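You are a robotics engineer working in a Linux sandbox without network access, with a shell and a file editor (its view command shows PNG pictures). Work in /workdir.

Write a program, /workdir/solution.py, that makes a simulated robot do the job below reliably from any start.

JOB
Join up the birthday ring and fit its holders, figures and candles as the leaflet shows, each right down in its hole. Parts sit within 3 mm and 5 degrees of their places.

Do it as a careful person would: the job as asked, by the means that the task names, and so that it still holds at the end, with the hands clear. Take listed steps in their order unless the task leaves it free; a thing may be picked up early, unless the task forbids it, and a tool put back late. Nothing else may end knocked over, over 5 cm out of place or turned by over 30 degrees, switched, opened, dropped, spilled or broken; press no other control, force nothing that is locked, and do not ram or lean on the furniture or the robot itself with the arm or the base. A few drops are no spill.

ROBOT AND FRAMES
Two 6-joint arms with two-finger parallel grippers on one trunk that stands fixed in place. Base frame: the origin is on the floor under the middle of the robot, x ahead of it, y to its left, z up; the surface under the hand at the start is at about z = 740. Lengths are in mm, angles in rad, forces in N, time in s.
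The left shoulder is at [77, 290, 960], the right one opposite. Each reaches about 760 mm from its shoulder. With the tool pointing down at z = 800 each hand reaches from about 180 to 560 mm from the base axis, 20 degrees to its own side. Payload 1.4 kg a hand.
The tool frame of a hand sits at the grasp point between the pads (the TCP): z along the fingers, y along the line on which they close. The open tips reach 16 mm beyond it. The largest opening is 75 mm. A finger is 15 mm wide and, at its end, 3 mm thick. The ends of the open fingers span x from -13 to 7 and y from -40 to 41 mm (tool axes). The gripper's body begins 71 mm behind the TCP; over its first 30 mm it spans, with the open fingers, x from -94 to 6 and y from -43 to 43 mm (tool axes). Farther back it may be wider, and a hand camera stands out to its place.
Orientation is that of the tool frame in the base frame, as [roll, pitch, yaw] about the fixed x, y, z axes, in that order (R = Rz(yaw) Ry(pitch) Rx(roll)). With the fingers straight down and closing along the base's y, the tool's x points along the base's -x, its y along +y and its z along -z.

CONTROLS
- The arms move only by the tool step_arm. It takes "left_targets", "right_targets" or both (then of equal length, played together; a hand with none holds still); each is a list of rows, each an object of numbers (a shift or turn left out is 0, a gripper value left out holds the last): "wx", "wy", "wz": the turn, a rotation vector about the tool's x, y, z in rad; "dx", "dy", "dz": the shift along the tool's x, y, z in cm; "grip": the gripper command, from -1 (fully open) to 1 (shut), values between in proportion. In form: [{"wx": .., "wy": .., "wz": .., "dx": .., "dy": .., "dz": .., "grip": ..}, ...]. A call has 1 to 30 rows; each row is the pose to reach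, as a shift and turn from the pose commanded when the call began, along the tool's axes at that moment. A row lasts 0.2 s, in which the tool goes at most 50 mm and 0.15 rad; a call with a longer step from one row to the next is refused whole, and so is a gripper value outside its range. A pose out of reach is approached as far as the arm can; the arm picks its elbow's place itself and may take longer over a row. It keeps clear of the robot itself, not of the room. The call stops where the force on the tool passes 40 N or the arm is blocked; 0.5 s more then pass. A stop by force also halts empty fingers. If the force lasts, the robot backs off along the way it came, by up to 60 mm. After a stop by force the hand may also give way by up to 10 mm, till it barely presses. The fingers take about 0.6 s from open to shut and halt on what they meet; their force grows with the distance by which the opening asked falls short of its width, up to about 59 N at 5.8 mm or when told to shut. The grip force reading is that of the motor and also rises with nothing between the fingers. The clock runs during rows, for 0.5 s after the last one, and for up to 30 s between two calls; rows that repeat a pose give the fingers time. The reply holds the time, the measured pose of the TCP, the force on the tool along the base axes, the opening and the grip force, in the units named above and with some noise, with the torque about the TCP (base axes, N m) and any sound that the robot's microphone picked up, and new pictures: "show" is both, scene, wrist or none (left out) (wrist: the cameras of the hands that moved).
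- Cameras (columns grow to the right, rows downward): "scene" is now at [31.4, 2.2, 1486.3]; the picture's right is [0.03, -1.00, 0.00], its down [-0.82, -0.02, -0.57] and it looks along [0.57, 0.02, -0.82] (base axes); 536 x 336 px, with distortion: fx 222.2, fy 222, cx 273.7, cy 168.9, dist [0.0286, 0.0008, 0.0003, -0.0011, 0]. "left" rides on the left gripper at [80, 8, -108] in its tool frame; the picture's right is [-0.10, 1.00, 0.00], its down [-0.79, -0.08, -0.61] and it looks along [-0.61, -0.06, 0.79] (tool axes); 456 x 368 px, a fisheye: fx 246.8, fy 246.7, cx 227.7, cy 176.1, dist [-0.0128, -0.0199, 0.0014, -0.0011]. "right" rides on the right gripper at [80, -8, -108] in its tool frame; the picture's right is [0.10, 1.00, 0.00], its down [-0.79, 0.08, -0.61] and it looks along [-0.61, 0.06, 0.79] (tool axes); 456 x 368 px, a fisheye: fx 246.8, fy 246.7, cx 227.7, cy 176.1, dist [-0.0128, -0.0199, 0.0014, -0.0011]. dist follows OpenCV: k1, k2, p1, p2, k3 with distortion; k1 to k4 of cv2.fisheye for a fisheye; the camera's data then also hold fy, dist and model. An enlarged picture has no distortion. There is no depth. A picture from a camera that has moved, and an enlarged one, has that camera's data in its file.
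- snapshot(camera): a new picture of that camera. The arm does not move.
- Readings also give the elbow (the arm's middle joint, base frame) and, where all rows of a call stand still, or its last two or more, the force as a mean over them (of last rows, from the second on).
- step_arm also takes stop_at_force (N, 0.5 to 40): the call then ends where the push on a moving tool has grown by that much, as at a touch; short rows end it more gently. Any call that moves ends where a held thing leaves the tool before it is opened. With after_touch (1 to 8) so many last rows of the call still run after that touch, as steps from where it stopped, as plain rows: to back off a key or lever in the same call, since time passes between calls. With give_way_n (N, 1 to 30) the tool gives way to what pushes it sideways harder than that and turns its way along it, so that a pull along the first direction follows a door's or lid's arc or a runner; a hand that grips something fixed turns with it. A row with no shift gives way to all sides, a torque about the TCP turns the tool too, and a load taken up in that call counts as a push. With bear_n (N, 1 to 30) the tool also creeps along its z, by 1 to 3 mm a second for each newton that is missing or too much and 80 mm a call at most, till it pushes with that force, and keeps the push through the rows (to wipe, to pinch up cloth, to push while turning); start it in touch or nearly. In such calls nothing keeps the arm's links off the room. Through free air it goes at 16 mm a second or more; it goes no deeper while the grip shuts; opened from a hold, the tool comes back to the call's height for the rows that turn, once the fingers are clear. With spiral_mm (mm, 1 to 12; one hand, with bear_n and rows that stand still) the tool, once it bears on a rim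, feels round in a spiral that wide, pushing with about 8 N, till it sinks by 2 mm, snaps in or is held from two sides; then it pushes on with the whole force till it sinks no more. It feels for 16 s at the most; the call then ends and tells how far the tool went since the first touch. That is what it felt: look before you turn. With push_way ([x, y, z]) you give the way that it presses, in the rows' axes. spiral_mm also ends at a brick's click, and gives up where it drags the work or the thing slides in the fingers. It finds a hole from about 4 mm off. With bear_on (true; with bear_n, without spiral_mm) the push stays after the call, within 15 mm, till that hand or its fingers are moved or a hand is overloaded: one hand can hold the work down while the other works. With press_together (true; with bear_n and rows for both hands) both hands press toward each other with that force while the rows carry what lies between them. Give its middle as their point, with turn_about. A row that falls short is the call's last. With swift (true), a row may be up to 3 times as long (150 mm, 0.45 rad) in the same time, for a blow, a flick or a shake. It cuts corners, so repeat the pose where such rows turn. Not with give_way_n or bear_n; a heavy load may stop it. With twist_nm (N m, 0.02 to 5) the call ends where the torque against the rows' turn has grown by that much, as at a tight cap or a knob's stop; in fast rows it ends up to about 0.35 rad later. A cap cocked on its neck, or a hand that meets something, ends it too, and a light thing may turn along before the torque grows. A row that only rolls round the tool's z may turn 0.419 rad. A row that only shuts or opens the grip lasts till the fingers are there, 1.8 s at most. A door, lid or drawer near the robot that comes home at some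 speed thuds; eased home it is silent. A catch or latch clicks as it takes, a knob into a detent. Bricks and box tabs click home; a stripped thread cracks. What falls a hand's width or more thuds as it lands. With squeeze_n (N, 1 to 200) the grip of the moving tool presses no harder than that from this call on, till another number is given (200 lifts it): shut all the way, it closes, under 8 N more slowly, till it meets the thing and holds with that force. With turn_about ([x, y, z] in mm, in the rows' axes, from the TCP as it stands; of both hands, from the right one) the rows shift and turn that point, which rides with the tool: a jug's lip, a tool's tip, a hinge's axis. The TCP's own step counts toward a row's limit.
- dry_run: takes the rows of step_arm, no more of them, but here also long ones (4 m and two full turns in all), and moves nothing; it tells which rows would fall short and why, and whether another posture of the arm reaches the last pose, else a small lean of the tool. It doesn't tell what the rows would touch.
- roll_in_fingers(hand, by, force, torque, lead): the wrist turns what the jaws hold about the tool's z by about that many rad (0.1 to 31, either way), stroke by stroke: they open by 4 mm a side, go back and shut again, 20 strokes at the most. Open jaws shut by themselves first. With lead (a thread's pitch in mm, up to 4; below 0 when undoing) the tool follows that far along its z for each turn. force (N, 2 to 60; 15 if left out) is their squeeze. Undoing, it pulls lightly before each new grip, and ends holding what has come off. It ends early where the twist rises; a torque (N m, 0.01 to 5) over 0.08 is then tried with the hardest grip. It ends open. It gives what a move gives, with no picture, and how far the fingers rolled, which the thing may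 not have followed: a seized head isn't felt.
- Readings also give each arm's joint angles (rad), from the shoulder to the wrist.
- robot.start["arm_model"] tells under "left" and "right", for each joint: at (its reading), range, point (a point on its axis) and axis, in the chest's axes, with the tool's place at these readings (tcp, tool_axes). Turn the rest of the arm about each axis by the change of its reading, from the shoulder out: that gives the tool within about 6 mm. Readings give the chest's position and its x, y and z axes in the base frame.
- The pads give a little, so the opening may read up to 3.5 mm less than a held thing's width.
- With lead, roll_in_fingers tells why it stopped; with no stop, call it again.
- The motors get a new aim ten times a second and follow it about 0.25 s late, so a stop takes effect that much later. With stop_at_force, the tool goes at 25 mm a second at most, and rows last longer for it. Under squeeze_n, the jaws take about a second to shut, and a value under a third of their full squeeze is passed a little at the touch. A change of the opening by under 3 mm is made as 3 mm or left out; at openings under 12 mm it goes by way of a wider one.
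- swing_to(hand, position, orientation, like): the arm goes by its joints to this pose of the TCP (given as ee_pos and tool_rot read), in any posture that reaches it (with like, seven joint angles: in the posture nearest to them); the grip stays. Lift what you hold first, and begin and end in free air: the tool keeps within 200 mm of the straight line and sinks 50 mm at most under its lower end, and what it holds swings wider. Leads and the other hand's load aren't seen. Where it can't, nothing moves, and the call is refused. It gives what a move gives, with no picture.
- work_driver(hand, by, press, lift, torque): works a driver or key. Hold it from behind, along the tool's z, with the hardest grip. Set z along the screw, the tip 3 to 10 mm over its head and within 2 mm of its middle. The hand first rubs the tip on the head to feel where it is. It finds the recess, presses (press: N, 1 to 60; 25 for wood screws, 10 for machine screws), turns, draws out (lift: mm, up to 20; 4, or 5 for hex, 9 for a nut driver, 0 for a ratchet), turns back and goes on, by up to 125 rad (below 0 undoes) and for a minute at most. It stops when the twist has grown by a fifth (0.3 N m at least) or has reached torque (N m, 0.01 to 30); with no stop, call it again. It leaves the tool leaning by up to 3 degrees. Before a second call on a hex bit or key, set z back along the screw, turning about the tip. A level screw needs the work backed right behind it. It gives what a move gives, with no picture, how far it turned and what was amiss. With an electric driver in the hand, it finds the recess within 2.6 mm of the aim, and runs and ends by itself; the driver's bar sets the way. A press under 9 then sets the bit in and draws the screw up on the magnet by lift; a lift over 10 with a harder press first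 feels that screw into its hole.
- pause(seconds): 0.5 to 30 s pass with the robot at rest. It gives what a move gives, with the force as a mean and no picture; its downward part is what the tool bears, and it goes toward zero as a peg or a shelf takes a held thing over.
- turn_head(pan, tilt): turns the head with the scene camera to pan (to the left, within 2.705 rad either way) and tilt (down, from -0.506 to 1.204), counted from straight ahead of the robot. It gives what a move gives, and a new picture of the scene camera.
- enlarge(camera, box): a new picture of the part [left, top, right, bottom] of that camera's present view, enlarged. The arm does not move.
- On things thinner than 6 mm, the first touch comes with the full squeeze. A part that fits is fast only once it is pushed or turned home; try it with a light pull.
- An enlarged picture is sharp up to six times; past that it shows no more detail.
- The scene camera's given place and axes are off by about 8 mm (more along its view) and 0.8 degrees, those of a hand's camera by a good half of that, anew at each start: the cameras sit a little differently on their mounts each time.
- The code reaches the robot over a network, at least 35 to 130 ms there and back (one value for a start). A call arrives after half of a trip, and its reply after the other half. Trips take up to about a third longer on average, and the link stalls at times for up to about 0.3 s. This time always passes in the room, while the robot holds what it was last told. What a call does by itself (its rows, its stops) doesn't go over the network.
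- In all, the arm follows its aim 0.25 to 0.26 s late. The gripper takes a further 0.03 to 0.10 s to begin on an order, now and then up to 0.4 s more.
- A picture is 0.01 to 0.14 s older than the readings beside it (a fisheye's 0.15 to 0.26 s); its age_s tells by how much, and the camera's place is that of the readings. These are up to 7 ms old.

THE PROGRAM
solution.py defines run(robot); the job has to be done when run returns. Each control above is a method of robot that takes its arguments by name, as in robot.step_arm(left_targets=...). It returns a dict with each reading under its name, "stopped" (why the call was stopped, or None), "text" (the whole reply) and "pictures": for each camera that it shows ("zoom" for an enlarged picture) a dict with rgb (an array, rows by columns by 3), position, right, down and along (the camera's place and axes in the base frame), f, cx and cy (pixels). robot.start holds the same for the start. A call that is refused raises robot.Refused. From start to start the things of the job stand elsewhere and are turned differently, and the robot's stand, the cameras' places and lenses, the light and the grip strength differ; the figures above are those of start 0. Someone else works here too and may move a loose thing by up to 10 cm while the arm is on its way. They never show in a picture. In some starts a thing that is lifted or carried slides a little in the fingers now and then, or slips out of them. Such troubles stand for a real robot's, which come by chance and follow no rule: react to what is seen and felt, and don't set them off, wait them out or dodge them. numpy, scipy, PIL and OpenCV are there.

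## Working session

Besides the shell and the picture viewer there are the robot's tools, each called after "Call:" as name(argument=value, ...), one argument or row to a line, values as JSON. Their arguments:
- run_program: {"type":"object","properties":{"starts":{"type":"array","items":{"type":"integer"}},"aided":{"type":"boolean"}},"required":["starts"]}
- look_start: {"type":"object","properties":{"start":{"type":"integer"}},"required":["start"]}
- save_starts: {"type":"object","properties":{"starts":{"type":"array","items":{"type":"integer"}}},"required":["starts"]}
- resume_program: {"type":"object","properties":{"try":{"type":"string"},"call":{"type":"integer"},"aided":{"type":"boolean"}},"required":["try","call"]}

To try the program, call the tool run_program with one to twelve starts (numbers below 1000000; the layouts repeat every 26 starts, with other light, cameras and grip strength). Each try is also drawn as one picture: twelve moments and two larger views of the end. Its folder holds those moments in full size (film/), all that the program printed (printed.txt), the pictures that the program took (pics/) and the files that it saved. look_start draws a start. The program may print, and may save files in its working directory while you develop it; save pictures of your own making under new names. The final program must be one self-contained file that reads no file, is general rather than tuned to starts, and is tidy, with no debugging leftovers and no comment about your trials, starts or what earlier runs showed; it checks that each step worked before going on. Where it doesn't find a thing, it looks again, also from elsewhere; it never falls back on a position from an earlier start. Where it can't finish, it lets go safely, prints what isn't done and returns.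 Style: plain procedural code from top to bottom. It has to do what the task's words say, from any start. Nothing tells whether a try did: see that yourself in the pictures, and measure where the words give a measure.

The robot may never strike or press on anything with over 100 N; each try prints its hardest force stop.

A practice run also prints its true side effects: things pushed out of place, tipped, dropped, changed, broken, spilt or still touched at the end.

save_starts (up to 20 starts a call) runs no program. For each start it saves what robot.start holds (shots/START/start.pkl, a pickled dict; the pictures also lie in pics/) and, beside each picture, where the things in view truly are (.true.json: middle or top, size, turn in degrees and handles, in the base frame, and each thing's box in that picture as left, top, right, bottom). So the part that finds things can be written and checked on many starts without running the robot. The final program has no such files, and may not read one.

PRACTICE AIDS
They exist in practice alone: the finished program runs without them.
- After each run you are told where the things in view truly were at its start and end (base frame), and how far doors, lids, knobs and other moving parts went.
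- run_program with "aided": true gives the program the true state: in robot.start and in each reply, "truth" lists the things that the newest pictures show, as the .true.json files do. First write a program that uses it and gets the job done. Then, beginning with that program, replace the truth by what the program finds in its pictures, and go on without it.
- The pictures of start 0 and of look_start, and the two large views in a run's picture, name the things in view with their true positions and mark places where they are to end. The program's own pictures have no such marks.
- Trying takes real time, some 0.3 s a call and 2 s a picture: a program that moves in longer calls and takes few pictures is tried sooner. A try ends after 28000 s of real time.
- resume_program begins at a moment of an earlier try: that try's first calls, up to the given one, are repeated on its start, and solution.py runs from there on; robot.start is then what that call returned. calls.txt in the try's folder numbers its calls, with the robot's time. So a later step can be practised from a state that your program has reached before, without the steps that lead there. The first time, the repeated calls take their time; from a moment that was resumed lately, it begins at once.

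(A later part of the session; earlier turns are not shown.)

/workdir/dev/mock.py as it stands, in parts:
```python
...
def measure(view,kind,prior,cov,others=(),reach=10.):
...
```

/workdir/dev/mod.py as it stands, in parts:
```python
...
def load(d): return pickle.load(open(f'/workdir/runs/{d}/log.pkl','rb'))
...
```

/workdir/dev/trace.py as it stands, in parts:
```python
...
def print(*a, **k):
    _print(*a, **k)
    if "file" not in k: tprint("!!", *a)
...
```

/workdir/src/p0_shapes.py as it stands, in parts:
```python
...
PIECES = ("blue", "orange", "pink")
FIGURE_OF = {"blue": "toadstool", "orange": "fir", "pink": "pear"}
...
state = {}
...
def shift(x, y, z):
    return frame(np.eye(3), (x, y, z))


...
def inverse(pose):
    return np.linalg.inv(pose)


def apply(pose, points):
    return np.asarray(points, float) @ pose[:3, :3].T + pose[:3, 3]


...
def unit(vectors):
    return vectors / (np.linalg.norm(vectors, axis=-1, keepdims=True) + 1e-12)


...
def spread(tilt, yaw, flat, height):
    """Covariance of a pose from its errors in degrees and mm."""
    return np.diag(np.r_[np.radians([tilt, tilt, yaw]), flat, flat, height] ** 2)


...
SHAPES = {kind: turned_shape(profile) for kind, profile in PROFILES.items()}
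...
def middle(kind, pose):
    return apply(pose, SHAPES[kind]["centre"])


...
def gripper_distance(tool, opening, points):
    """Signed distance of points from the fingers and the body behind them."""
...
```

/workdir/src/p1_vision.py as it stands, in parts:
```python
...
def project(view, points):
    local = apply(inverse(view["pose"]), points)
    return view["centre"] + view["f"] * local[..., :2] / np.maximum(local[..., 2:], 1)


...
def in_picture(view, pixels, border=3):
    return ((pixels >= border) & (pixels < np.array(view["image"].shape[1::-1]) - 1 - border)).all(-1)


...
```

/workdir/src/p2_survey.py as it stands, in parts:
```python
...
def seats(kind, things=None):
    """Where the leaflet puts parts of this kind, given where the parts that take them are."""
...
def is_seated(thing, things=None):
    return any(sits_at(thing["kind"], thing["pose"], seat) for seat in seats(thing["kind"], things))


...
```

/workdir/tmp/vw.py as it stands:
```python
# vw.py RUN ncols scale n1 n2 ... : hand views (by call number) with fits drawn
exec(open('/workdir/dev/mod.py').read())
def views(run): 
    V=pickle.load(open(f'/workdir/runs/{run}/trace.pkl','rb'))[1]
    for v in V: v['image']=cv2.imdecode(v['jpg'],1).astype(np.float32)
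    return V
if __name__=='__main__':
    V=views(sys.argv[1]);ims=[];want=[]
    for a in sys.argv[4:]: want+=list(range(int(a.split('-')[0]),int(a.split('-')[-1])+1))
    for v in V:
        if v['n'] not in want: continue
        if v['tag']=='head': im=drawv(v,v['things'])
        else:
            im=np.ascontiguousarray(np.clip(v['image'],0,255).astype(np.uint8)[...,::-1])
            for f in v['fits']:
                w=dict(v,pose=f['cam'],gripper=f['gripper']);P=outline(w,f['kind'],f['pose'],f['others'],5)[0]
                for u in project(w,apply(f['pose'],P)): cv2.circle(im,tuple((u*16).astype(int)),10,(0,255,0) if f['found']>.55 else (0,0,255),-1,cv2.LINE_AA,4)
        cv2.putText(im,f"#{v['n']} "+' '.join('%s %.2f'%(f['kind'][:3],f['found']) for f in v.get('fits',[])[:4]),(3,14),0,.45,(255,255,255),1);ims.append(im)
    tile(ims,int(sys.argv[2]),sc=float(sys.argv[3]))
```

```bash
cd /workdir; python3 tmp/vw.py 017_start5 3 0.9 303 307 319 326 332 336; python3 - <<'E'
import pickle,numpy as np
L=pickle.load(open('/workdir/runs/017_start5/trace.pkl','rb'))[0]
for n,name,k,r in L[361:]:
    if 'left_ee_pos' in r: print(n,name,r['t'],r['left_ee_pos'],r['left_tool_rot'],r['left_joint angles'],r['stopped'], [q for q in r if not q.startswith(('left','right'))])
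E
```

```text
363 step_arm 700.2 [308.0, 28.4, 831.4] [2.426, 0.455, 2.653] [1.101, 0.723, 0.0, 1.59, 0.984, 2.386, 0.852] None ['stopped', 't', 'chest position', 'chest axes', 'head pan, tilt']
364 step_arm 701.3 [308.9, 31.2, 833.7] [2.421, 0.49, 2.691] [1.1, 0.723, 0.0, 1.588, 1.005, 2.403, 0.915] None ['stopped', 't', 'chest position', 'chest axes', 'head pan, tilt']
365 step_arm 702.2 [308.9, 31.2, 833.7] [2.421, 0.49, 2.691] [1.1, 0.723, 0.0, 1.588, 1.005, 2.403, 0.915] None ['stopped', 't', 'chest position', 'chest axes', 'head pan, tilt']
367 step_arm 703.3 [308.9, 31.2, 833.7] [2.421, 0.492, 2.691] [1.1, 0.721, 0.0, 1.588, 1.005, 2.403, 0.915] None ['stopped', 't', 'chest position', 'chest axes', 'head pan, tilt']
369 step_arm 704.5 [308.9, 31.2, 833.7] [2.421, 0.492, 2.691] [1.1, 0.721, 0.0, 1.588, 1.005, 2.405, 0.915] None ['stopped', 't', 'chest position', 'chest axes', 'head pan, tilt']
371 step_arm 705.6 [308.9, 31.2, 833.7] [2.421, 0.492, 2.691] [1.1, 0.721, 0.0, 1.588, 1.005, 2.405, 0.915] None ['stopped', 't', 'chest position', 'chest axes', 'head pan, tilt']
373 step_arm 706.9 [308.9, 31.2, 833.7] [2.421, 0.492, 2.691] [1.1, 0.721, 0.0, 1.588, 1.005, 2.405, 0.915] None ['stopped', 't', 'chest position', 'chest axes', 'head pan, tilt']
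375 step_arm 708.1 [308.9, 31.2, 833.7] [2.421, 0.492, 2.691] [1.1, 0.721, 0.0, 1.588, 1.005, 2.405, 0.915] None ['stopped', 't', 'chest position', 'chest axes', 'head pan, tilt']
376 step_arm 712.0 [309.2, 29.2, 835.5] [2.433, 0.511, 2.709] [1.101, 0.716, 0.0, 1.588, 1.005, 2.407, 0.935] None ['stopped', 't', 'chest position', 'chest axes', 'head pan, tilt']
377 step_arm 713.2 [309.4, 29.0, 835.4] [2.433, 0.513, 2.709] [1.1, 0.716, 0.0, 1.588, 1.004, 2.407, 0.935] None ['stopped', 't', 'chest position', 'chest axes', 'head pan, tilt']
```

View /workdir/tmp/a.png

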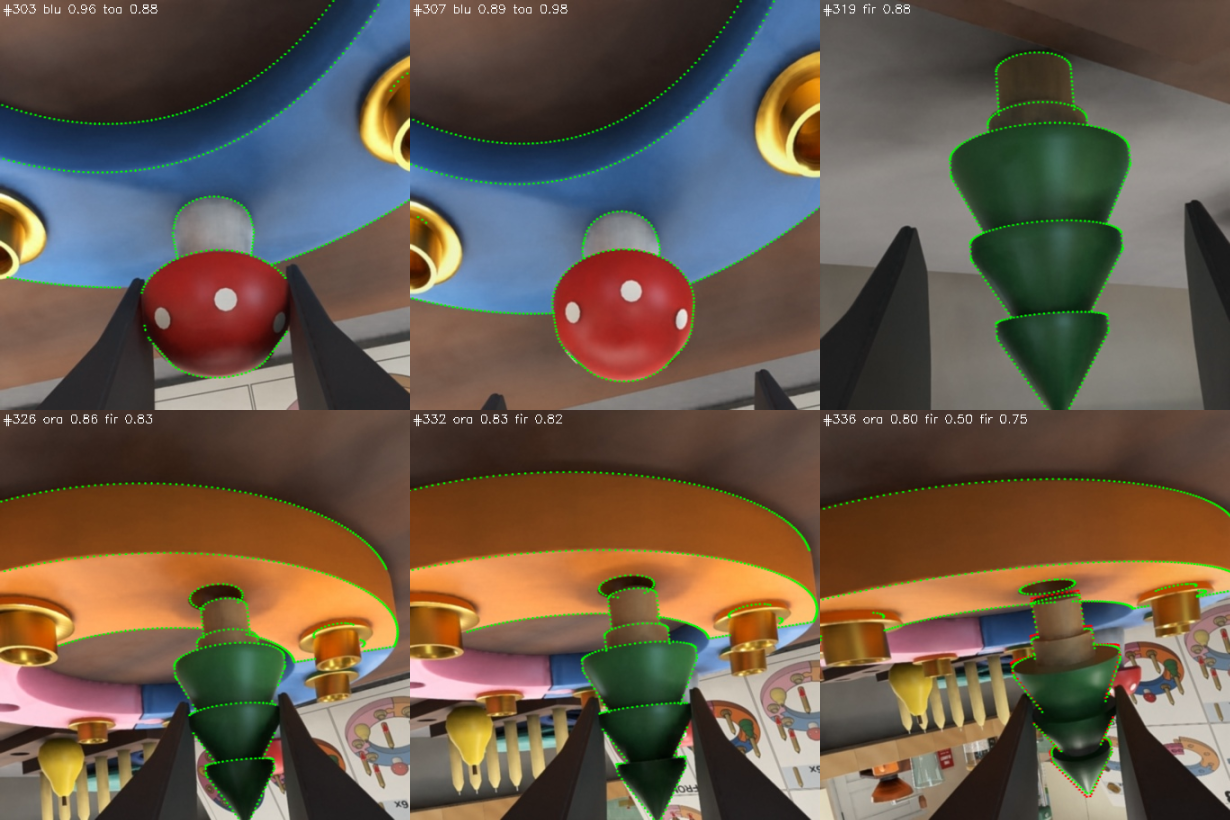

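```bash
cd /workdir; grep -n "!!\|PICK\|PLACE\|placed\|CAL\|STOP\|SOUND" runs/017_start14/trace.txt | cut -c1-120 | sed -n '8,60p'; echo; grep -n "!!\|PICK\|PLACE\|placed\|CAL\|STOP\|SOUND" runs/017_start11/trace.txt | cut -c1-120 | sed -n '32,100p'
```

```text
162: 218.9 PICK #137 holder left [311. -66. 748.] tilt 5 cost 0.7  [real 732 cpu 65]
176: 248.8 PLACE #152 holder [472. 257. 756.] tilt 5 [real 799 cpu 66]
196: 273.9   placed; done: True off [0.49 0.27] lean 0.3
197: 273.9 PICK #165 holder left [311.   9. 748.] tilt 5 cost 0.7  [real 909 cpu 70]
206: 292.8 PLACE #174 holder [420. 287. 757.] tilt 4 [real 944 cpu 71]
230: 322.5   placed; done: True off [ 0.61 -0.26] lean 1.7
231: 322.5 PICK #189 holder left [379.   9. 748.] tilt 4 cost 0.7  [real 1041 cpu 78]
238: 339.0 PLACE #196 holder [474. 141. 755.] tilt 5 [real 1080 cpu 78]
262: 367.6   placed; done: True off [0.73 0.99] lean 1.2
263: 367.6 PICK #211 holder left [420. -55. 748.] tilt 15 cost 0.8  [real 1214 cpu 84]
274: 389.6 PLACE #222 holder [320. 230. 757.] tilt 14 [real 1282 cpu 85]
302: 419.8   placed; done: True off [0.35 0.83] lean 0.6
303: 419.8 PICK #239 holder left [ 311. -141.  748.] tilt 14 cost 1.0  [real 1420 cpu 89]
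312: 438.5 PLACE #248 holder [420. 110. 755.] tilt 15 [real 1461 cpu 89]
344: 474.5   placed; done: True off [0.5  0.32] lean 0.9
384: 505.4 CAL right [-0.11  0.87 -1.18  3.43 -0.    0.86  0.03  0.25  1.02  0.33 12.76 -6.35  1.07]
385: 505.4 PICK #279 holder right [ 338. -200.  747.] tilt -22 cost 4.7  [real 1661 cpu 103]
392: 528.7 PLACE #288 holder [321. 168. 756.] tilt 45 [real 1696 cpu 103]
514: 660.4 !! Taking stock again: the holder did not go into its place
516: 670.1 PLACE #364 holder [323. 170. 756.] tilt 46 [real 2376 cpu 138]
624: 782.5   placed; done: True off [0.72 0.55] lean 0.4
625: 792.5 PICK #425 toadstool left [ 486. -110.  748.] tilt 34 cost 2.8  [real 2899 cpu 153]
636: 820.8 PLACE #438 toadstool [497. 198. 757.] tilt 34 [real 2944 cpu 154]
760: 941.5   placed; done: True off [2.43 0.7 ] lean 0.7
761: 951.3 PICK #506 fir right [ 486. -227.  761.] tilt 6 cost 9.5 rest [real 3648 cpu 176]
768: 973.7 PLACE #515 fir [367.   2. 769.] tilt 9 [real 3692 cpu 177]
775: 996.6   placed; done: False off [274.38  14.98] lean 99.3
776:1004.0 PICK #528 fir left [368.   3. 772.] tilt 54 cost 7.5  [real 3782 cpu 178]
785:1029.0 PLACE #538 fir [362. 278. 757.] tilt -44 [real 3833 cpu 180]
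831:1077.2 !! Taking stock again: the fir did not go into its place
833:1084.9 PLACE #576 fir [365. 279. 757.] tilt -53 [real 4201 cpu 193]
834:1097.6 STOPPED step_arm stopped in row 12 (left hand): the held thing left the tool; the commanded pose is now the m
835:1097.6 !! Taking stock again: the left arm was stopped: stopped in row 12 (left hand): the held thing left the tool;
837:1104.2 PICK #590 fir left [365. 474. 770.] tilt -34 cost 9.7  [real 4255 cpu 205]
844:1139.3 PLACE #599 fir [365. 279. 757.] tilt 65 [real 4306 cpu 207]
878:1185.4 !! Taking stock again: the fir did not go into its place
880:1193.7 PLACE #631 fir [365. 279. 757.] tilt 64 [real 4458 cpu 227]
913:1245.2 !! Taking stock again: the fir can't be brought there as it is held
915:1257.8 PLACE #661 fir [337.  53. 769.] tilt -21 [real 4738 cpu 249]
922:1288.7   placed; done: False off [226.92  18.3 ] lean 100.3
923:1301.0 PICK #675 fir right [345.  53. 775.] tilt 50 cost 9.2 rest [real 4842 cpu 250]
934:1328.3 PLACE #687 fir [337.  19. 748.] tilt -49 [real 4894 cpu 251]
941:1350.7   placed; done: False off [258.78  -1.82] lean 1.5
942:1363.1 PICK #701 fir left [337.  22. 755.] tilt 8 cost 0.5  [real 4995 cpu 253]
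951:1385.9 PLACE #710 fir [365. 279. 757.] tilt 9 [real 5034 cpu 254]
1021:1457.1 !! Taking stock again: the fir did not go into its place
1023:1465.5 PLACE #759 fir [365. 279. 757.] tilt -7 [real 5743 cpu 275]
1053:1506.7 !! Taking stock again: the fir did not go into its place
1055:1516.2 PLACE #788 fir [365. 279. 757.] tilt -12 [real 6048 cpu 285]
1085:1552.3 !! Taking stock again: the fir did not go into its place
1087:1560.8 PLACE #817 fir [337.  19. 748.] tilt -22 [real 6327 cpu 293]
1094:1591.1   placed; done: False off [263.28  -0.86] lean 0.3
1095:1591.1 PICK #827 fir left [340.  16. 756.] tilt 10 cost 0.0  [real 6429 cpu 295]

373: 544.0 PICK #292 toadstool left [458. -57. 748.] tilt 25 cost 0.8  [real 1839 cpu 85]
382: 562.8 PLACE #302 toadstool [495. 167. 757.] tilt 25 [real 1886 cpu 85]
414: 599.8   placed; done: True off [2.6  0.94] lean 0.8
415: 599.8 PICK #321 fir left [ 457. -131.  749.] tilt 35 cost 2.5  [real 2037 cpu 93]
424: 621.3 PLACE #331 fir [418. 303. 757.] tilt 39 [real 2089 cpu 94]
468: 675.2   placed; done: True off [2.85 2.01] lean 0.4
469: 675.2 PICK #356 pear left [459.  17. 748.] tilt 15 cost 0.4  [real 2346 cpu 107]
480: 702.3 PLACE #368 pear [335. 167. 757.] tilt 15 [real 2403 cpu 108]
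570: 783.4 !! Taking stock again: the pear did not go into its place
572: 793.3 PLACE #430 pear [340. 166. 757.] tilt 17 [real 2753 cpu 128]
573: 804.9 STOPPED step_arm stopped in row 17 (left hand): the held thing left the tool; the commanded pose is now the m
574: 804.9 !! Taking stock again: the left arm was stopped: stopped in row 17 (left hand): the held thing left the tool;
576: 812.0 PICK #447 pear left [319. 479. 762.] tilt 7 cost 7.8 rest [real 2813 cpu 146]
585: 856.2 PLACE #458 pear [315.  45. 761.] tilt 27 [real 2888 cpu 148]
592: 876.5   placed; done: False off [124.15   4.57] lean 77.4
634: 909.2 CAL right [ -0.33  -1.22  -0.14  -2.6   -0.61  -0.84   0.13   0.02   0.74  -0.53 -11.4    6.27  -0.32]
635: 909.2 PICK #479 pear right [315.  44. 761.] tilt -27 cost 5.1  [real 3010 cpu 157]
644: 935.2 PLACE #489 pear [340. 166. 757.] tilt 50 [real 3066 cpu 159]
653: 950.1 !! Taking stock again: the pear does not show in the fingers
655: 961.3 PLACE #511 pear [340. 166. 757.] tilt 50 [real 3142 cpu 170]
673: 993.7 !! Taking stock again: the pear does not show in the fingers
675:1005.1 PLACE #537 pear [340. 166. 757.] tilt 58 [real 3263 cpu 185]
680:1023.6 !! Taking stock again: the pear does not show in the fingers
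682:1035.4 PLACE #557 pear [343.  29. 748.] tilt 58 [real 3342 cpu 195]
690:1068.6   placed; done: False off [131.04  -7.43] lean 6.6
691:1076.6 PICK #571 pear left [353.  36. 750.] tilt 8 cost 0.7  [real 3477 cpu 197]
700:1100.1 PLACE #580 pear [340. 166. 757.] tilt 9 [real 3532 cpu 199]
734:1130.7 !! Taking stock again: the pear did not go into its place
736:1142.2 PLACE #615 pear [340. 166. 757.] tilt 8 [real 3665 cpu 211]
770:1187.3 !! Taking stock again: the pear did not go into its place
772:1199.4 PLACE #651 pear [340. 166. 757.] tilt 9 [real 3821 cpu 222]
800:1239.3   placed; done: True off [ 2.11 -1.26] lean 0.4
801:1239.3 PICK #668 candle left [533.  42. 748.] tilt 25 cost 1.3  [real 3970 cpu 226]
814:1266.5 PLACE #682 candle [476. 279. 769.] tilt 23 [real 4023 cpu 227]
849:1298.3   placed; done: True off [ 0.15 -1.64] lean 0.7
850:1298.3 PICK #699 candle left [533.   2. 748.] tilt 30 cost 1.7  [real 4169 cpu 232]
857:1315.5 PLACE #706 candle [505. 226. 770.] tilt 29 [real 4200 cpu 233]
887:1343.5   placed; done: True off [ 0.06 -1.75] lean 0.6
888:1343.5 PICK #721 candle left [533. -38. 748.] tilt 34 cost 2.4  [real 4335 cpu 239]
902:1372.6 PLACE #735 candle [358. 280. 770.] tilt 34 [real 4392 cpu 239]
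942:1406.1   placed; done: True off [ 0.04 -1.37] lean 0.4
943:1414.6 PICK #757 candle right [533. -78. 748.] tilt 35 cost 2.7  [real 4532 cpu 243]
952:1438.1 PLACE #767 candle [447. 126. 770.] tilt 34 [real 4579 cpu 244]
978:1458.6 !! Taking stock again: the candle can't be brought there as it is held
980:1468.0 PLACE #794 candle [387. 126. 769.] tilt 26 [real 4699 cpu 254]
1015:1508.8   placed; done: True off [ 0.22 -1.37] lean 0.5
1016:1508.8 PICK #812 candle right [ 532. -118.  748.] tilt 34 cost 2.1  [real 4860 cpu 258]
1029:1536.2 PLACE #825 candle [448. 126. 769.] tilt 34 [real 4912 cpu 259]
1059:1564.3   placed; done: True off [ 0.12 -0.64] lean 1.5
1060:1564.3 PICK #840 candle right [ 532. -158.  748.] tilt 34 cost 2.3  [real 5082 cpu 263]
1069:1585.0 PLACE #849 candle [330. 227. 770.] tilt 35 [real 5122 cpu 264]
1075:1593.2 !! Taking stock again: the candle can't be brought there as it is held
1077:1602.9 PLACE #868 candle [343.  29. 748.] tilt 27 [real 5188 cpu 271]
1085:1634.1   placed; done: False off [106.07 -21.59] lean 0.7
1086:1641.7 PICK #881 candle left [345.  28. 750.] tilt 9 cost 0.5  [real 5313 cpu 272]
1098:1672.6 !! Taking stock again: the fingers did not close well on the candle
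1100:1682.5 PICK #911 candle left [391. 128. 769.] tilt 6 cost 0.1  [real 5400 cpu 283]
1109:1713.1 PLACE #920 candle [329. 226. 769.] tilt 4 [real 5451 cpu 284]
1134:1736.4   placed; done: True off [ 0.16 -2.09] lean 0.4
1135:1736.4 PICK #933 candle left [288.  12. 748.] tilt 10 cost 0.0  [real 5613 cpu 287]
1140:1749.5   NOT PICKED 74.9
1141:1749.5 !! Taking stock again: there is no way to move the candle
1143:1768.7 !! Taking stock again: there is no way to move the candle
1145:1784.0 !! Taking stock again: there is no way to move the candle
1147:1798.0 PICK #982 candle left [454. 128. 769.] tilt 12 cost 0.0  [real 5748 cpu 331]
1156:1829.9 PLACE #992 candle [448. 127. 769.] tilt 8 [real 5815 cpu 333]
1191:1858.3   placed; done: True off [ 0.19 -1.44] lean 0.5
1192:1858.3 !! Taking stock again: there is no way to move the candle
1194:1872.5 !! Taking stock again: there is no way to move the candle
```

```bash
cd /workdir; python3 - <<'E'
import glob,json,collections
S=collections.defaultdict(list)
for f in glob.glob('**/*.true.json',recursive=True):
    d=json.load(open(f))
    for t in (d if isinstance(d,list) else d.get('things',[])):
        S[t['name']].append((f,t))
for k,v in S.items(): print(k,len(v),v[0])
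E
cat tmp/prof.py | head -80
```

```text
blue ring piece 78 ('shots/3/pics/000_scene.true.json', {'name': 'blue ring piece', 'centre': [480.0, 205.0, 758.0], 'size': [197.0, 85.0, 20.0], 'yaw': -90.0, 'tilt': 0, 'foot_top_z': [748.0, 768.0], 'box': [223, 153, 275, 175]})
orange ring piece 78 ('shots/3/pics/000_scene.true.json', {'name': 'orange ring piece', 'centre': [520.0, 470.0, 758.0], 'size': [197.0, 85.0, 20.0], 'yaw': -90.0, 'tilt': 0, 'foot_top_z': [748.0, 768.0], 'box': [175, 129, 210, 150]})
pink ring piece 78 ('shots/3/pics/000_scene.true.json', {'name': 'pink ring piece', 'centre': [353.0, 562.0, 758.0], 'size': [197.0, 85.0, 20.0], 'yaw': 119.0, 'tilt': 0, 'foot_top_z': [748.0, 768.0], 'box': [164, 153, 171, 166]})
candle holder 468 ('shots/3/pics/000_scene.true.json', {'name': 'candle holder', 'centre': [411.0, -4.0, 760.0], 'size': [30.0, 30.0, 25.0], 'yaw': -10.0, 'tilt': 0, 'foot_top_z': [748.0, 773.0], 'box': [300, 187, 308, 195]})
birthday candle 468 ('shots/3/pics/000_scene.true.json', {'name': 'birthday candle', 'centre': [535.0, 40.0, 792.0], 'size': [12.0, 12.0, 88.0], 'yaw': -90.0, 'tilt': 0, 'foot_top_z': [748.0, 836.0], 'box': [296, 146, 302, 160]})
toadstool figure 78 ('shots/3/pics/000_scene.true.json', {'name': 'toadstool figure', 'centre': [460.0, -60.0, 777.0], 'size': [39.0, 39.0, 58.0], 'yaw': -90.0, 'tilt': 0, 'foot_top_z': [748.0, 806.0], 'box': [318, 173, 330, 186]})
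import sys;sys.path.insert(0,'/workdir/dev')
from lathe0 import *
def zoom(*a): pass
exec(open('/workdir/dev/x2.py').read())
L=load('010_start5');V=pickle.load(open('/workdir/tmp/V.pkl','rb'))
W={k:[] for k in PROF}
P0=dict(holder=[333.9,18.5,748.3],pear=[410.5,17.7,748.5],toad=[406.8,-54.4,748.8],tree=[426.1,-196.2,740.5],candle=[484,43,748])
for tag,name,k,r in L:
    if 'left_ee_pos' in r: last=r
    if name=='enlarge':
        if tag in PROF: cur=tag;W[cur].append((r['pictures']['zoom'],truecam(last),P0[cur],0))
        if tag=='before': W[cur].append((r['pictures']['zoom'],truecam(last),P0[cur],0));z0=pose('left',last)[0]
        if tag.startswith('held'): W[cur].append((r['pictures']['zoom'],truecam(last),P0[cur]+pose('left',last)[0]-z0,1))
for k in W: W[k].append((V[k][0],V[k][1],P0[k],0))
peg=[(0,0),(6.6,0),(7.7,1.2),(7.7,11.5)]
PR=dict(holder=(peg+[(13.5,11.5),(15,14.9),(9.2,13),(9.2,25),(7.5,25),(6.7,24),(6.7,13),(0,13)],(4,5,7,8)),
 pear=(peg+[(11.5,11.5),(16.9,15.4),(18.8,24.3),(16.3,34.3),(10.2,44.8),(8.1,53.1),(4.2,58.1),(1.6,58),(1.7,66.3),(0,66.3)],()),
 toad=(peg+[(10,11.5),(11.3,15),(8.6,34),(18.5,35.5),(19.5,37.6),(17.4,46.6),(12,53.5),(5,57.5),(0,58)],()),
 tree=(peg+[(9.5,11.5),(9.5,17),(17.3,17),(17.8,19),(9.5,35.2),(14.5,35.2),(14.8,36.9),(6.8,51),(10.8,51),(11,52.5),(1.2,69),(0,69)],()),
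 candle=([(0,0),(5,0),(6,1.5),(6,72),(2.3,81.5),(.5,81.5),(.5,88),(0,88)],()))
rowsim=[];out={}
for kind,(pr,cr) in PR.items():
    pr0=np.array(pr,float);pr=pr0.copy();views=[]
    for p,(c,Rc),P,held in W[kind]:
        R=Rc.T;t=Rc.T@(np.array(P)-c);zm=13.5 if (kind in('pear','toad','candle') and not held) else -1
        if kind=='candle' and zm>0: zm=20
        Q,T=points(pr,lathe(pr,-R.T@t,cr));T=T[Q[:,2]>zm];Q=Q[Q[:,2]>zm];uv=pix(p,Q@R.T+t);tt=pix(p,(Q+.1*T)@R.T+t)-uv
        d,s=coarse(p['rgb'],uv,np.c_[-tt[:,1],tt[:,0]],70);t=t+np.r_[d,0]*t[2]/p['f']
        im=p['rgb'].astype(int);hide=cv2.dilate(cv2.erode((((im.max(2)-im.min(2))<14)&(im.max(2)<100)).astype(np.uint8),np.ones((3,3))),np.ones((13,13)))>0
        hide=hide&bool(held)
        _,R,t,e=fitl(p,pr,R,t,cr,(8,5,4),zmin=zm,hide=hide,tilt=kind!='candle')
        views.append([p,R,t,zm,hide,cv2.GaussianBlur(p['rgb'].astype(np.float32),(0,0),0.7)])
    free=np.ones_like(pr);free[[0,-1],0]=0;free[:2,1]=0
    for j in {'holder':[5],'toad':[8],'candle':[2,3],'pear':[2,3],'tree':[2,3]}[kind]: free[j,0]=0
    for S in (8,6,4,3,3,2):
        D=[]
        for p,R,t,zm,hide,img in views:
            o=lathe(pr,-R.T@t,cr,0.5);P,T=points(pr,o);k=P[:,2]>zm;o,P,T=o[k],P[k],T[k]
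            uv=pix(p,P@R.T+t);tt=pix(p,(P+.1*T)@R.T+t)-uv;tt/=np.linalg.norm(tt,axis=1)[:,None];n=np.c_[-tt[:,1],tt[:,0]]
            d,w=search(img,uv,n,S*p['f']/900+1);ok=(w>6)&(uv.min(1)>3)&(uv.max(1)<452)&~hide[np.clip(uv[:,1],0,455).astype(int),np.clip(uv[:,0],0,455).astype(int)]
            D.append((o[ok],(uv+d[:,None]*n)[ok],n[ok]))
        nv=len(views)
        def un(x): return pr+x[5*nv:].reshape(-1,2)*free,[(v[1]@Rot.from_rotvec([x[5*i+3],x[5*i+4],0]).as_matrix(),v[2]+x[5*i:5*i+3]) for i,v in enumerate(views)]
        def f(x):
            q,ps=un(x)
            return np.r_[np.concatenate([((pix(v[0],points(q,o)[0]@R.T+t)-tg)*n).sum(1) for v,(R,t),(o,tg,n) in zip(views,ps,D)]),x[:5*nv].reshape(-1,5)[:,3:].ravel()*(30 if kind!='candle' else 3000),x*1e-3]
        def g(x):
            r=f(x);return np.r_[np.sign(r)*np.sqrt(np.log1p((r/.5)**2))*.5,(un(x)[0]-pr0).ravel()*.7]
        x=least_squares(g,np.zeros(5*nv+pr.size),max_nfev=15).x;pr,ps=un(x)
        for v,(R,t) in zip(views,ps): v[1],v[2]=R,t
    print(kind,np.median(abs(f(x*0))),np.round(pr,2).tolist())
    for v,(p,(c,Rc),P,held) in zip(views,W[kind]): print('   ',c+Rc@v[2],(Rc@v[1])[:,2])
    rowsim.append(np.vstack([draw(views[i][0],pr,views[i][1],views[i][2],cr,1) for i in (0,2)]))
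cv2.imwrite('/workdir/tmp/a.png',cv2.resize(np.hstack(rowsim),None,fx=.8,fy=.8,interpolation=cv2.INTER_AREA))
```

```bash
cd /workdir; cat dev/mod.py | head -40; cat > tmp/sc.py <<'E'
# scale of seated parts from views that also hold a fitted piece
import sys;sys.argv=sys.argv[:1]+sys.argv[1:]
__name__='x';exec(open('/workdir/tmp/vw.py').read())
import collections
out=collections.defaultdict(list)
FOOT={'holder':756,'candle':766,'toadstool':756,'fir':757,'pear':757}
for run in sys.argv[1:]:
    for v in views(run):
        if v['tag']=='head': continue
        pf=[f for f in v['fits'] if f['kind'] in PIECES and f['found']>.8 and abs(f['prior'][2,3]-748)<.1]
        if not pf: continue
        f=pf[0];C=f['prior']@inverse(f['pose'])
        state['things']=v['things'];state['held']=None;state.update(v['world'])
        w=dict(v,pose=C@f['cam'],gripper=(C@f['gripper'][0],f['gripper'][1]));eye=w['pose'][:3,3]
        for t in v['things']:
            k=t['kind']
            if k not in FOOT or k=='holder' and len(out[k])>25 or not is_seated(t): continue
            if k=='candle' and len(out[k])>25: continue
            host=min([p for p in v['things'] if p['kind'] in PIECES],key=lambda p:np.linalg.norm(middle(p['kind'],p['pose'])-t['pose'][:3,3]))
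            if host['kind']!=f['kind']: continue
            S=min(seats('holder' if k=='candle' else k),key=lambda S:np.linalg.norm(S[:2,3]-t['pose'][:2,3]));S=shift(*S[:2,3],FOOT[k])
            if in_picture(w,project(w,apply(S,SHAPES[k]['skin']))).mean()<.8: continue
            if gripper_distance(*w['gripper'],apply(S,SHAPES[k]['skin'])).min()<2: continue
            P,I,fo=measure(w,k,S,spread(1,1,6,6),[o for o in v['things'] if o is not t],5)
            if fo<.75: continue
            ref=(0,0,{'holder':12,'candle':45}.get(k,11));a=apply(P,ref)-eye;b=apply(S,ref)-eye
            sz=b[2]/a[2];sl=(b[:2]@a[:2])/(a[:2]@a[:2])
            out[k].append((sz,sl))
            if k in FIGURE_OF.values(): print(run,v['n'],k,'%.2f'%fo,'dist %.0f elev %.0f'%(np.linalg.norm(b),np.degrees(np.arcsin(-unit(b)[2]))),(P-S)[:3,3].round(1),'sz %.3f sl %.3f'%(sz,sl))
for k,x in out.items(): print(k,len(x),np.median(x,0).round(3),np.std(x,0).round(3))
E
python3 tmp/sc.py 017_start11 017_start14 017_start9 017_start5
```

```text
import glob,pickle,time,sys
exec(''.join(open(f).read() for f in sorted(glob.glob('/workdir/src/p*.py'))))
state.update({"failed tools":[],"held":None})
np.set_printoptions(precision=2,suppress=True,linewidth=170)
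def load(d): return pickle.load(open(f'/workdir/runs/{d}/log.pkl','rb'))
def asview(p):
    R=np.array([p['right'],p['down'],p['along']]).T
    return dict(image=cv2.GaussianBlur(p['rgb'].astype(np.float32),(0,0),0.7),f=p['f'],centre=np.array([p['cx'],p['cy']]),pose=frame(Rotation.from_matrix(R).as_matrix(),p['position']))
def drawv(view,things,sc=1,others=None,col=(0,255,255)):
    im=cv2.resize(np.clip(view['image'],0,255).astype(np.uint8)[...,::-1],None,fx=sc,fy=sc,interpolation=cv2.INTER_CUBIC)
    for t in things:
        P=outline(view,t['kind'],t['pose'],[o for o in (others if others is not None else things) if o is not t],4/sc)[0]
        for u in project(view,apply(t['pose'],P)): cv2.circle(im,tuple(((u+.5)*sc*16-8).astype(int)),10,col,-1,cv2.LINE_AA,4)
    return im
def tile(ims,n,out='/workdir/tmp/a.png',sc=1):
    ims=[cv2.resize(i,None,fx=sc,fy=sc,interpolation=cv2.INTER_AREA) for i in ims]
    H=max(i.shape[0] for i in ims);W=max(i.shape[1] for i in ims);o=np.zeros(((len(ims)+n-1)//n*H,n*W,3),np.uint8)
    for k,i in enumerate(ims): o[k//n*H:k//n*H+i.shape[0],k%n*W:k%n*W+i.shape[1]]=i
    cv2.imwrite(out,o)
def survey_log(st):
    return load([d for d in sorted(glob.glob(f'/workdir/runs/00[567]_start{st}'))][-1].split('/')[-1])
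def truth_things(L):
    T=[r['truth'] for t,r in L if r.get('truth')]
    T=T[0] if isinstance(T[0],list) else T[0]['things'];o=[]
    for t in T:
        k=t['name'].split();k=k[0] if k[0] not in('candle','birthday') else 'holder' if k[0]=='candle' else 'candle'
        if k in PIECES:
            P=turn('z',t['yaw']+90);P=shift(*(np.array(t['centre'])-apply(P,(70.7,0,10))))@P
        else: P=shift(*t['centre'][:2],t['foot_top_z'][0])
        o.append(dict(kind=k,pose=P,tilt=t['tilt'],centre=np.array(t['centre'])))
    return o
def mos(st):
    m,T=pickle.load(open(f'/workdir/tmp/mos/{st}.pkl','rb'));m['image']=m['image'].astype(np.float32);return m,T
017_start11 479 toadstool 0.83 dist 350 elev 38 [ 1.1  2.1 -0.9] sz 0.996 sl 0.992
017_start11 668 pear 0.92 dist 199 elev 63 [ 1.5 -1.4 -1.2] sz 0.993 sl 0.978
017_start11 709 toadstool 0.98 dist 203 elev 47 [-1.6 -1.   2.1] sz 1.014 sl 1.003
017_start11 711 toadstool 0.98 dist 193 elev 44 [-1.2 -0.3  2.1] sz 1.015 sl 1.004
017_start11 713 toadstool 0.96 dist 191 elev 44 [-1.6 -1.1  1.9] sz 1.015 sl 1.002
017_start11 715 toadstool 0.94 dist 187 elev 42 [-1.4 -0.3  2.2] sz 1.018 sl 1.005
017_start11 717 toadstool 0.93 dist 182 elev 41 [-1.6 -1.   1.9] sz 1.017 sl 1.003
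017_start11 721 toadstool 0.97 dist 218 elev 51 [-1.3 -1.   2.1] sz 1.012 sl 1.002
017_start11 738 fir 0.76 dist 223 elev 38 [-3.3  0.4  3.8] sz 1.029 sl 1.018
017_start11 740 fir 0.76 dist 215 elev 36 [-3.   0.4  3. ] sz 1.025 sl 1.017
017_start11 742 fir 0.80 dist 214 elev 36 [-3.2  0.3  3.1] sz 1.025 sl 1.019
017_start11 744 fir 0.78 dist 215 elev 36 [-3.1  0.4  2.9] sz 1.023 sl 1.017
017_start11 746 fir 0.79 dist 214 elev 36 [-3.3  0.3  3.1] sz 1.025 sl 1.019
017_start11 748 fir 0.77 dist 209 elev 34 [-3.   0.3  2.9] sz 1.025 sl 1.017
017_start11 754 fir 0.82 dist 236 elev 42 [-3.8  0.3  4.3] sz 1.028 sl 1.022
017_start11 772 toadstool 0.94 dist 218 elev 36 [ 4.9  4.1 -3.3] sz 0.975 sl 0.965
017_start11 774 toadstool 0.90 dist 216 elev 36 [ 3.8  3.  -2.5] sz 0.981 sl 0.973
017_start11 776 toadstool 0.86 dist 216 elev 36 [ 4.2  3.5 -2.7] sz 0.979 sl 0.969
017_start11 778 toadstool 0.94 dist 210 elev 34 [ 3.5  2.9 -2. ] sz 0.983 sl 0.974
017_start11 798 pear 0.84 dist 201 elev 46 [-0.   1.8  0.3] sz 1.002 sl 0.987
017_start11 800 pear 0.84 dist 190 elev 41 [-0.2  1.6  0.4] sz 1.004 sl 0.989
017_start11 802 pear 0.81 dist 191 elev 41 [-0.   1.7  0.4] sz 1.003 sl 0.988
017_start11 804 pear 0.84 dist 193 elev 42 [-0.1  1.8  0.4] sz 1.003 sl 0.988
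017_start11 806 pear 0.82 dist 186 elev 39 [-0.2  1.5  0.6] sz 1.005 sl 0.989
017_start11 808 pear 0.80 dist 182 elev 36 [-0.5  1.   1. ] sz 1.010 sl 0.992
017_start11 812 pear 0.88 dist 216 elev 47 [-0.6  1.1  1.4] sz 1.009 sl 0.993
017_start11 828 toadstool 0.89 dist 225 elev 35 [1.1 0.6 0.6] sz 1.004 sl 0.993
017_start11 830 toadstool 0.88 dist 217 elev 36 [ 3.3  2.5 -2.1] sz 0.984 sl 0.977
017_start11 832 toadstool 0.86 dist 216 elev 37 [ 2.9  2.2 -1.9] sz 0.986 sl 0.979
017_start11 834 toadstool 0.95 dist 211 elev 35 [ 2.   1.2 -1.2] sz 0.990 sl 0.986
017_start11 836 toadstool 0.95 dist 206 elev 33 [ 3.2  2.7 -1.2] sz 0.989 sl 0.976
017_start11 840 toadstool 0.94 dist 242 elev 43 [-0.2 -0.3  1.3] sz 1.008 sl 1.001
017_start11 923 pear 0.90 dist 226 elev 57 [ 1.1 -1.  -2.1] sz 0.989 sl 0.986
017_start11 925 pear 0.91 dist 215 elev 56 [ 1.  -1.1 -2. ] sz 0.989 sl 0.986
017_start11 927 pear 0.93 dist 208 elev 54 [ 0.9 -1.1 -1.6] sz 0.991 sl 0.987
017_start11 929 pear 0.92 dist 201 elev 54 [ 0.8 -1.  -1.5] sz 0.991 sl 0.988
017_start11 933 pear 0.96 dist 246 elev 61 [ 0.8 -1.2 -2. ] sz 0.991 sl 0.988
017_start11 995 toadstool 0.94 dist 223 elev 56 [0.7 0.4 0.4] sz 1.002 sl 0.993
017_start11 997 toadstool 0.95 dist 211 elev 54 [0.6 0.3 0.5] sz 1.003 sl 0.993
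017_start11 999 toadstool 0.93 dist 212 elev 53 [0.6 0.3 0.7] sz 1.004 sl 0.994
017_start11 1001 toadstool 0.93 dist 213 elev 54 [0.6 0.2 0.4] sz 1.002 sl 0.993
017_start11 1003 toadstool 0.92 dist 205 elev 52 [0.5 0.3 0.8] sz 1.005 sl 0.994
017_start11 1005 toadstool 0.92 dist 200 elev 51 [0.1 0.  1.4] sz 1.009 sl 0.997
017_start11 1009 toadstool 0.96 dist 241 elev 58 [0.2 0.  1.4] sz 1.007 sl 0.997
017_start14 503 toadstool 0.90 dist 177 elev 37 [-0.8 -2.3  1.6] sz 1.016 sl 1.000
017_start9 467 toadstool 0.96 dist 196 elev 51 [-0.4  3.   1.9] sz 1.013 sl 1.008
017_start5 307 toadstool 0.97 dist 190 elev 53 [-0.2  2.   1.9] sz 1.013 sl 1.007
holder 26 [1. 1.] [0.08 0.01]
toadstool 27 [1.   0.99] [0.01 0.01]
pear 13 [1.   0.99] [0.01 0.  ]
candle 8 [1.01 1.  ] [0.01 0.01]
fir 7 [1.02 1.02] [0. 0.]
```

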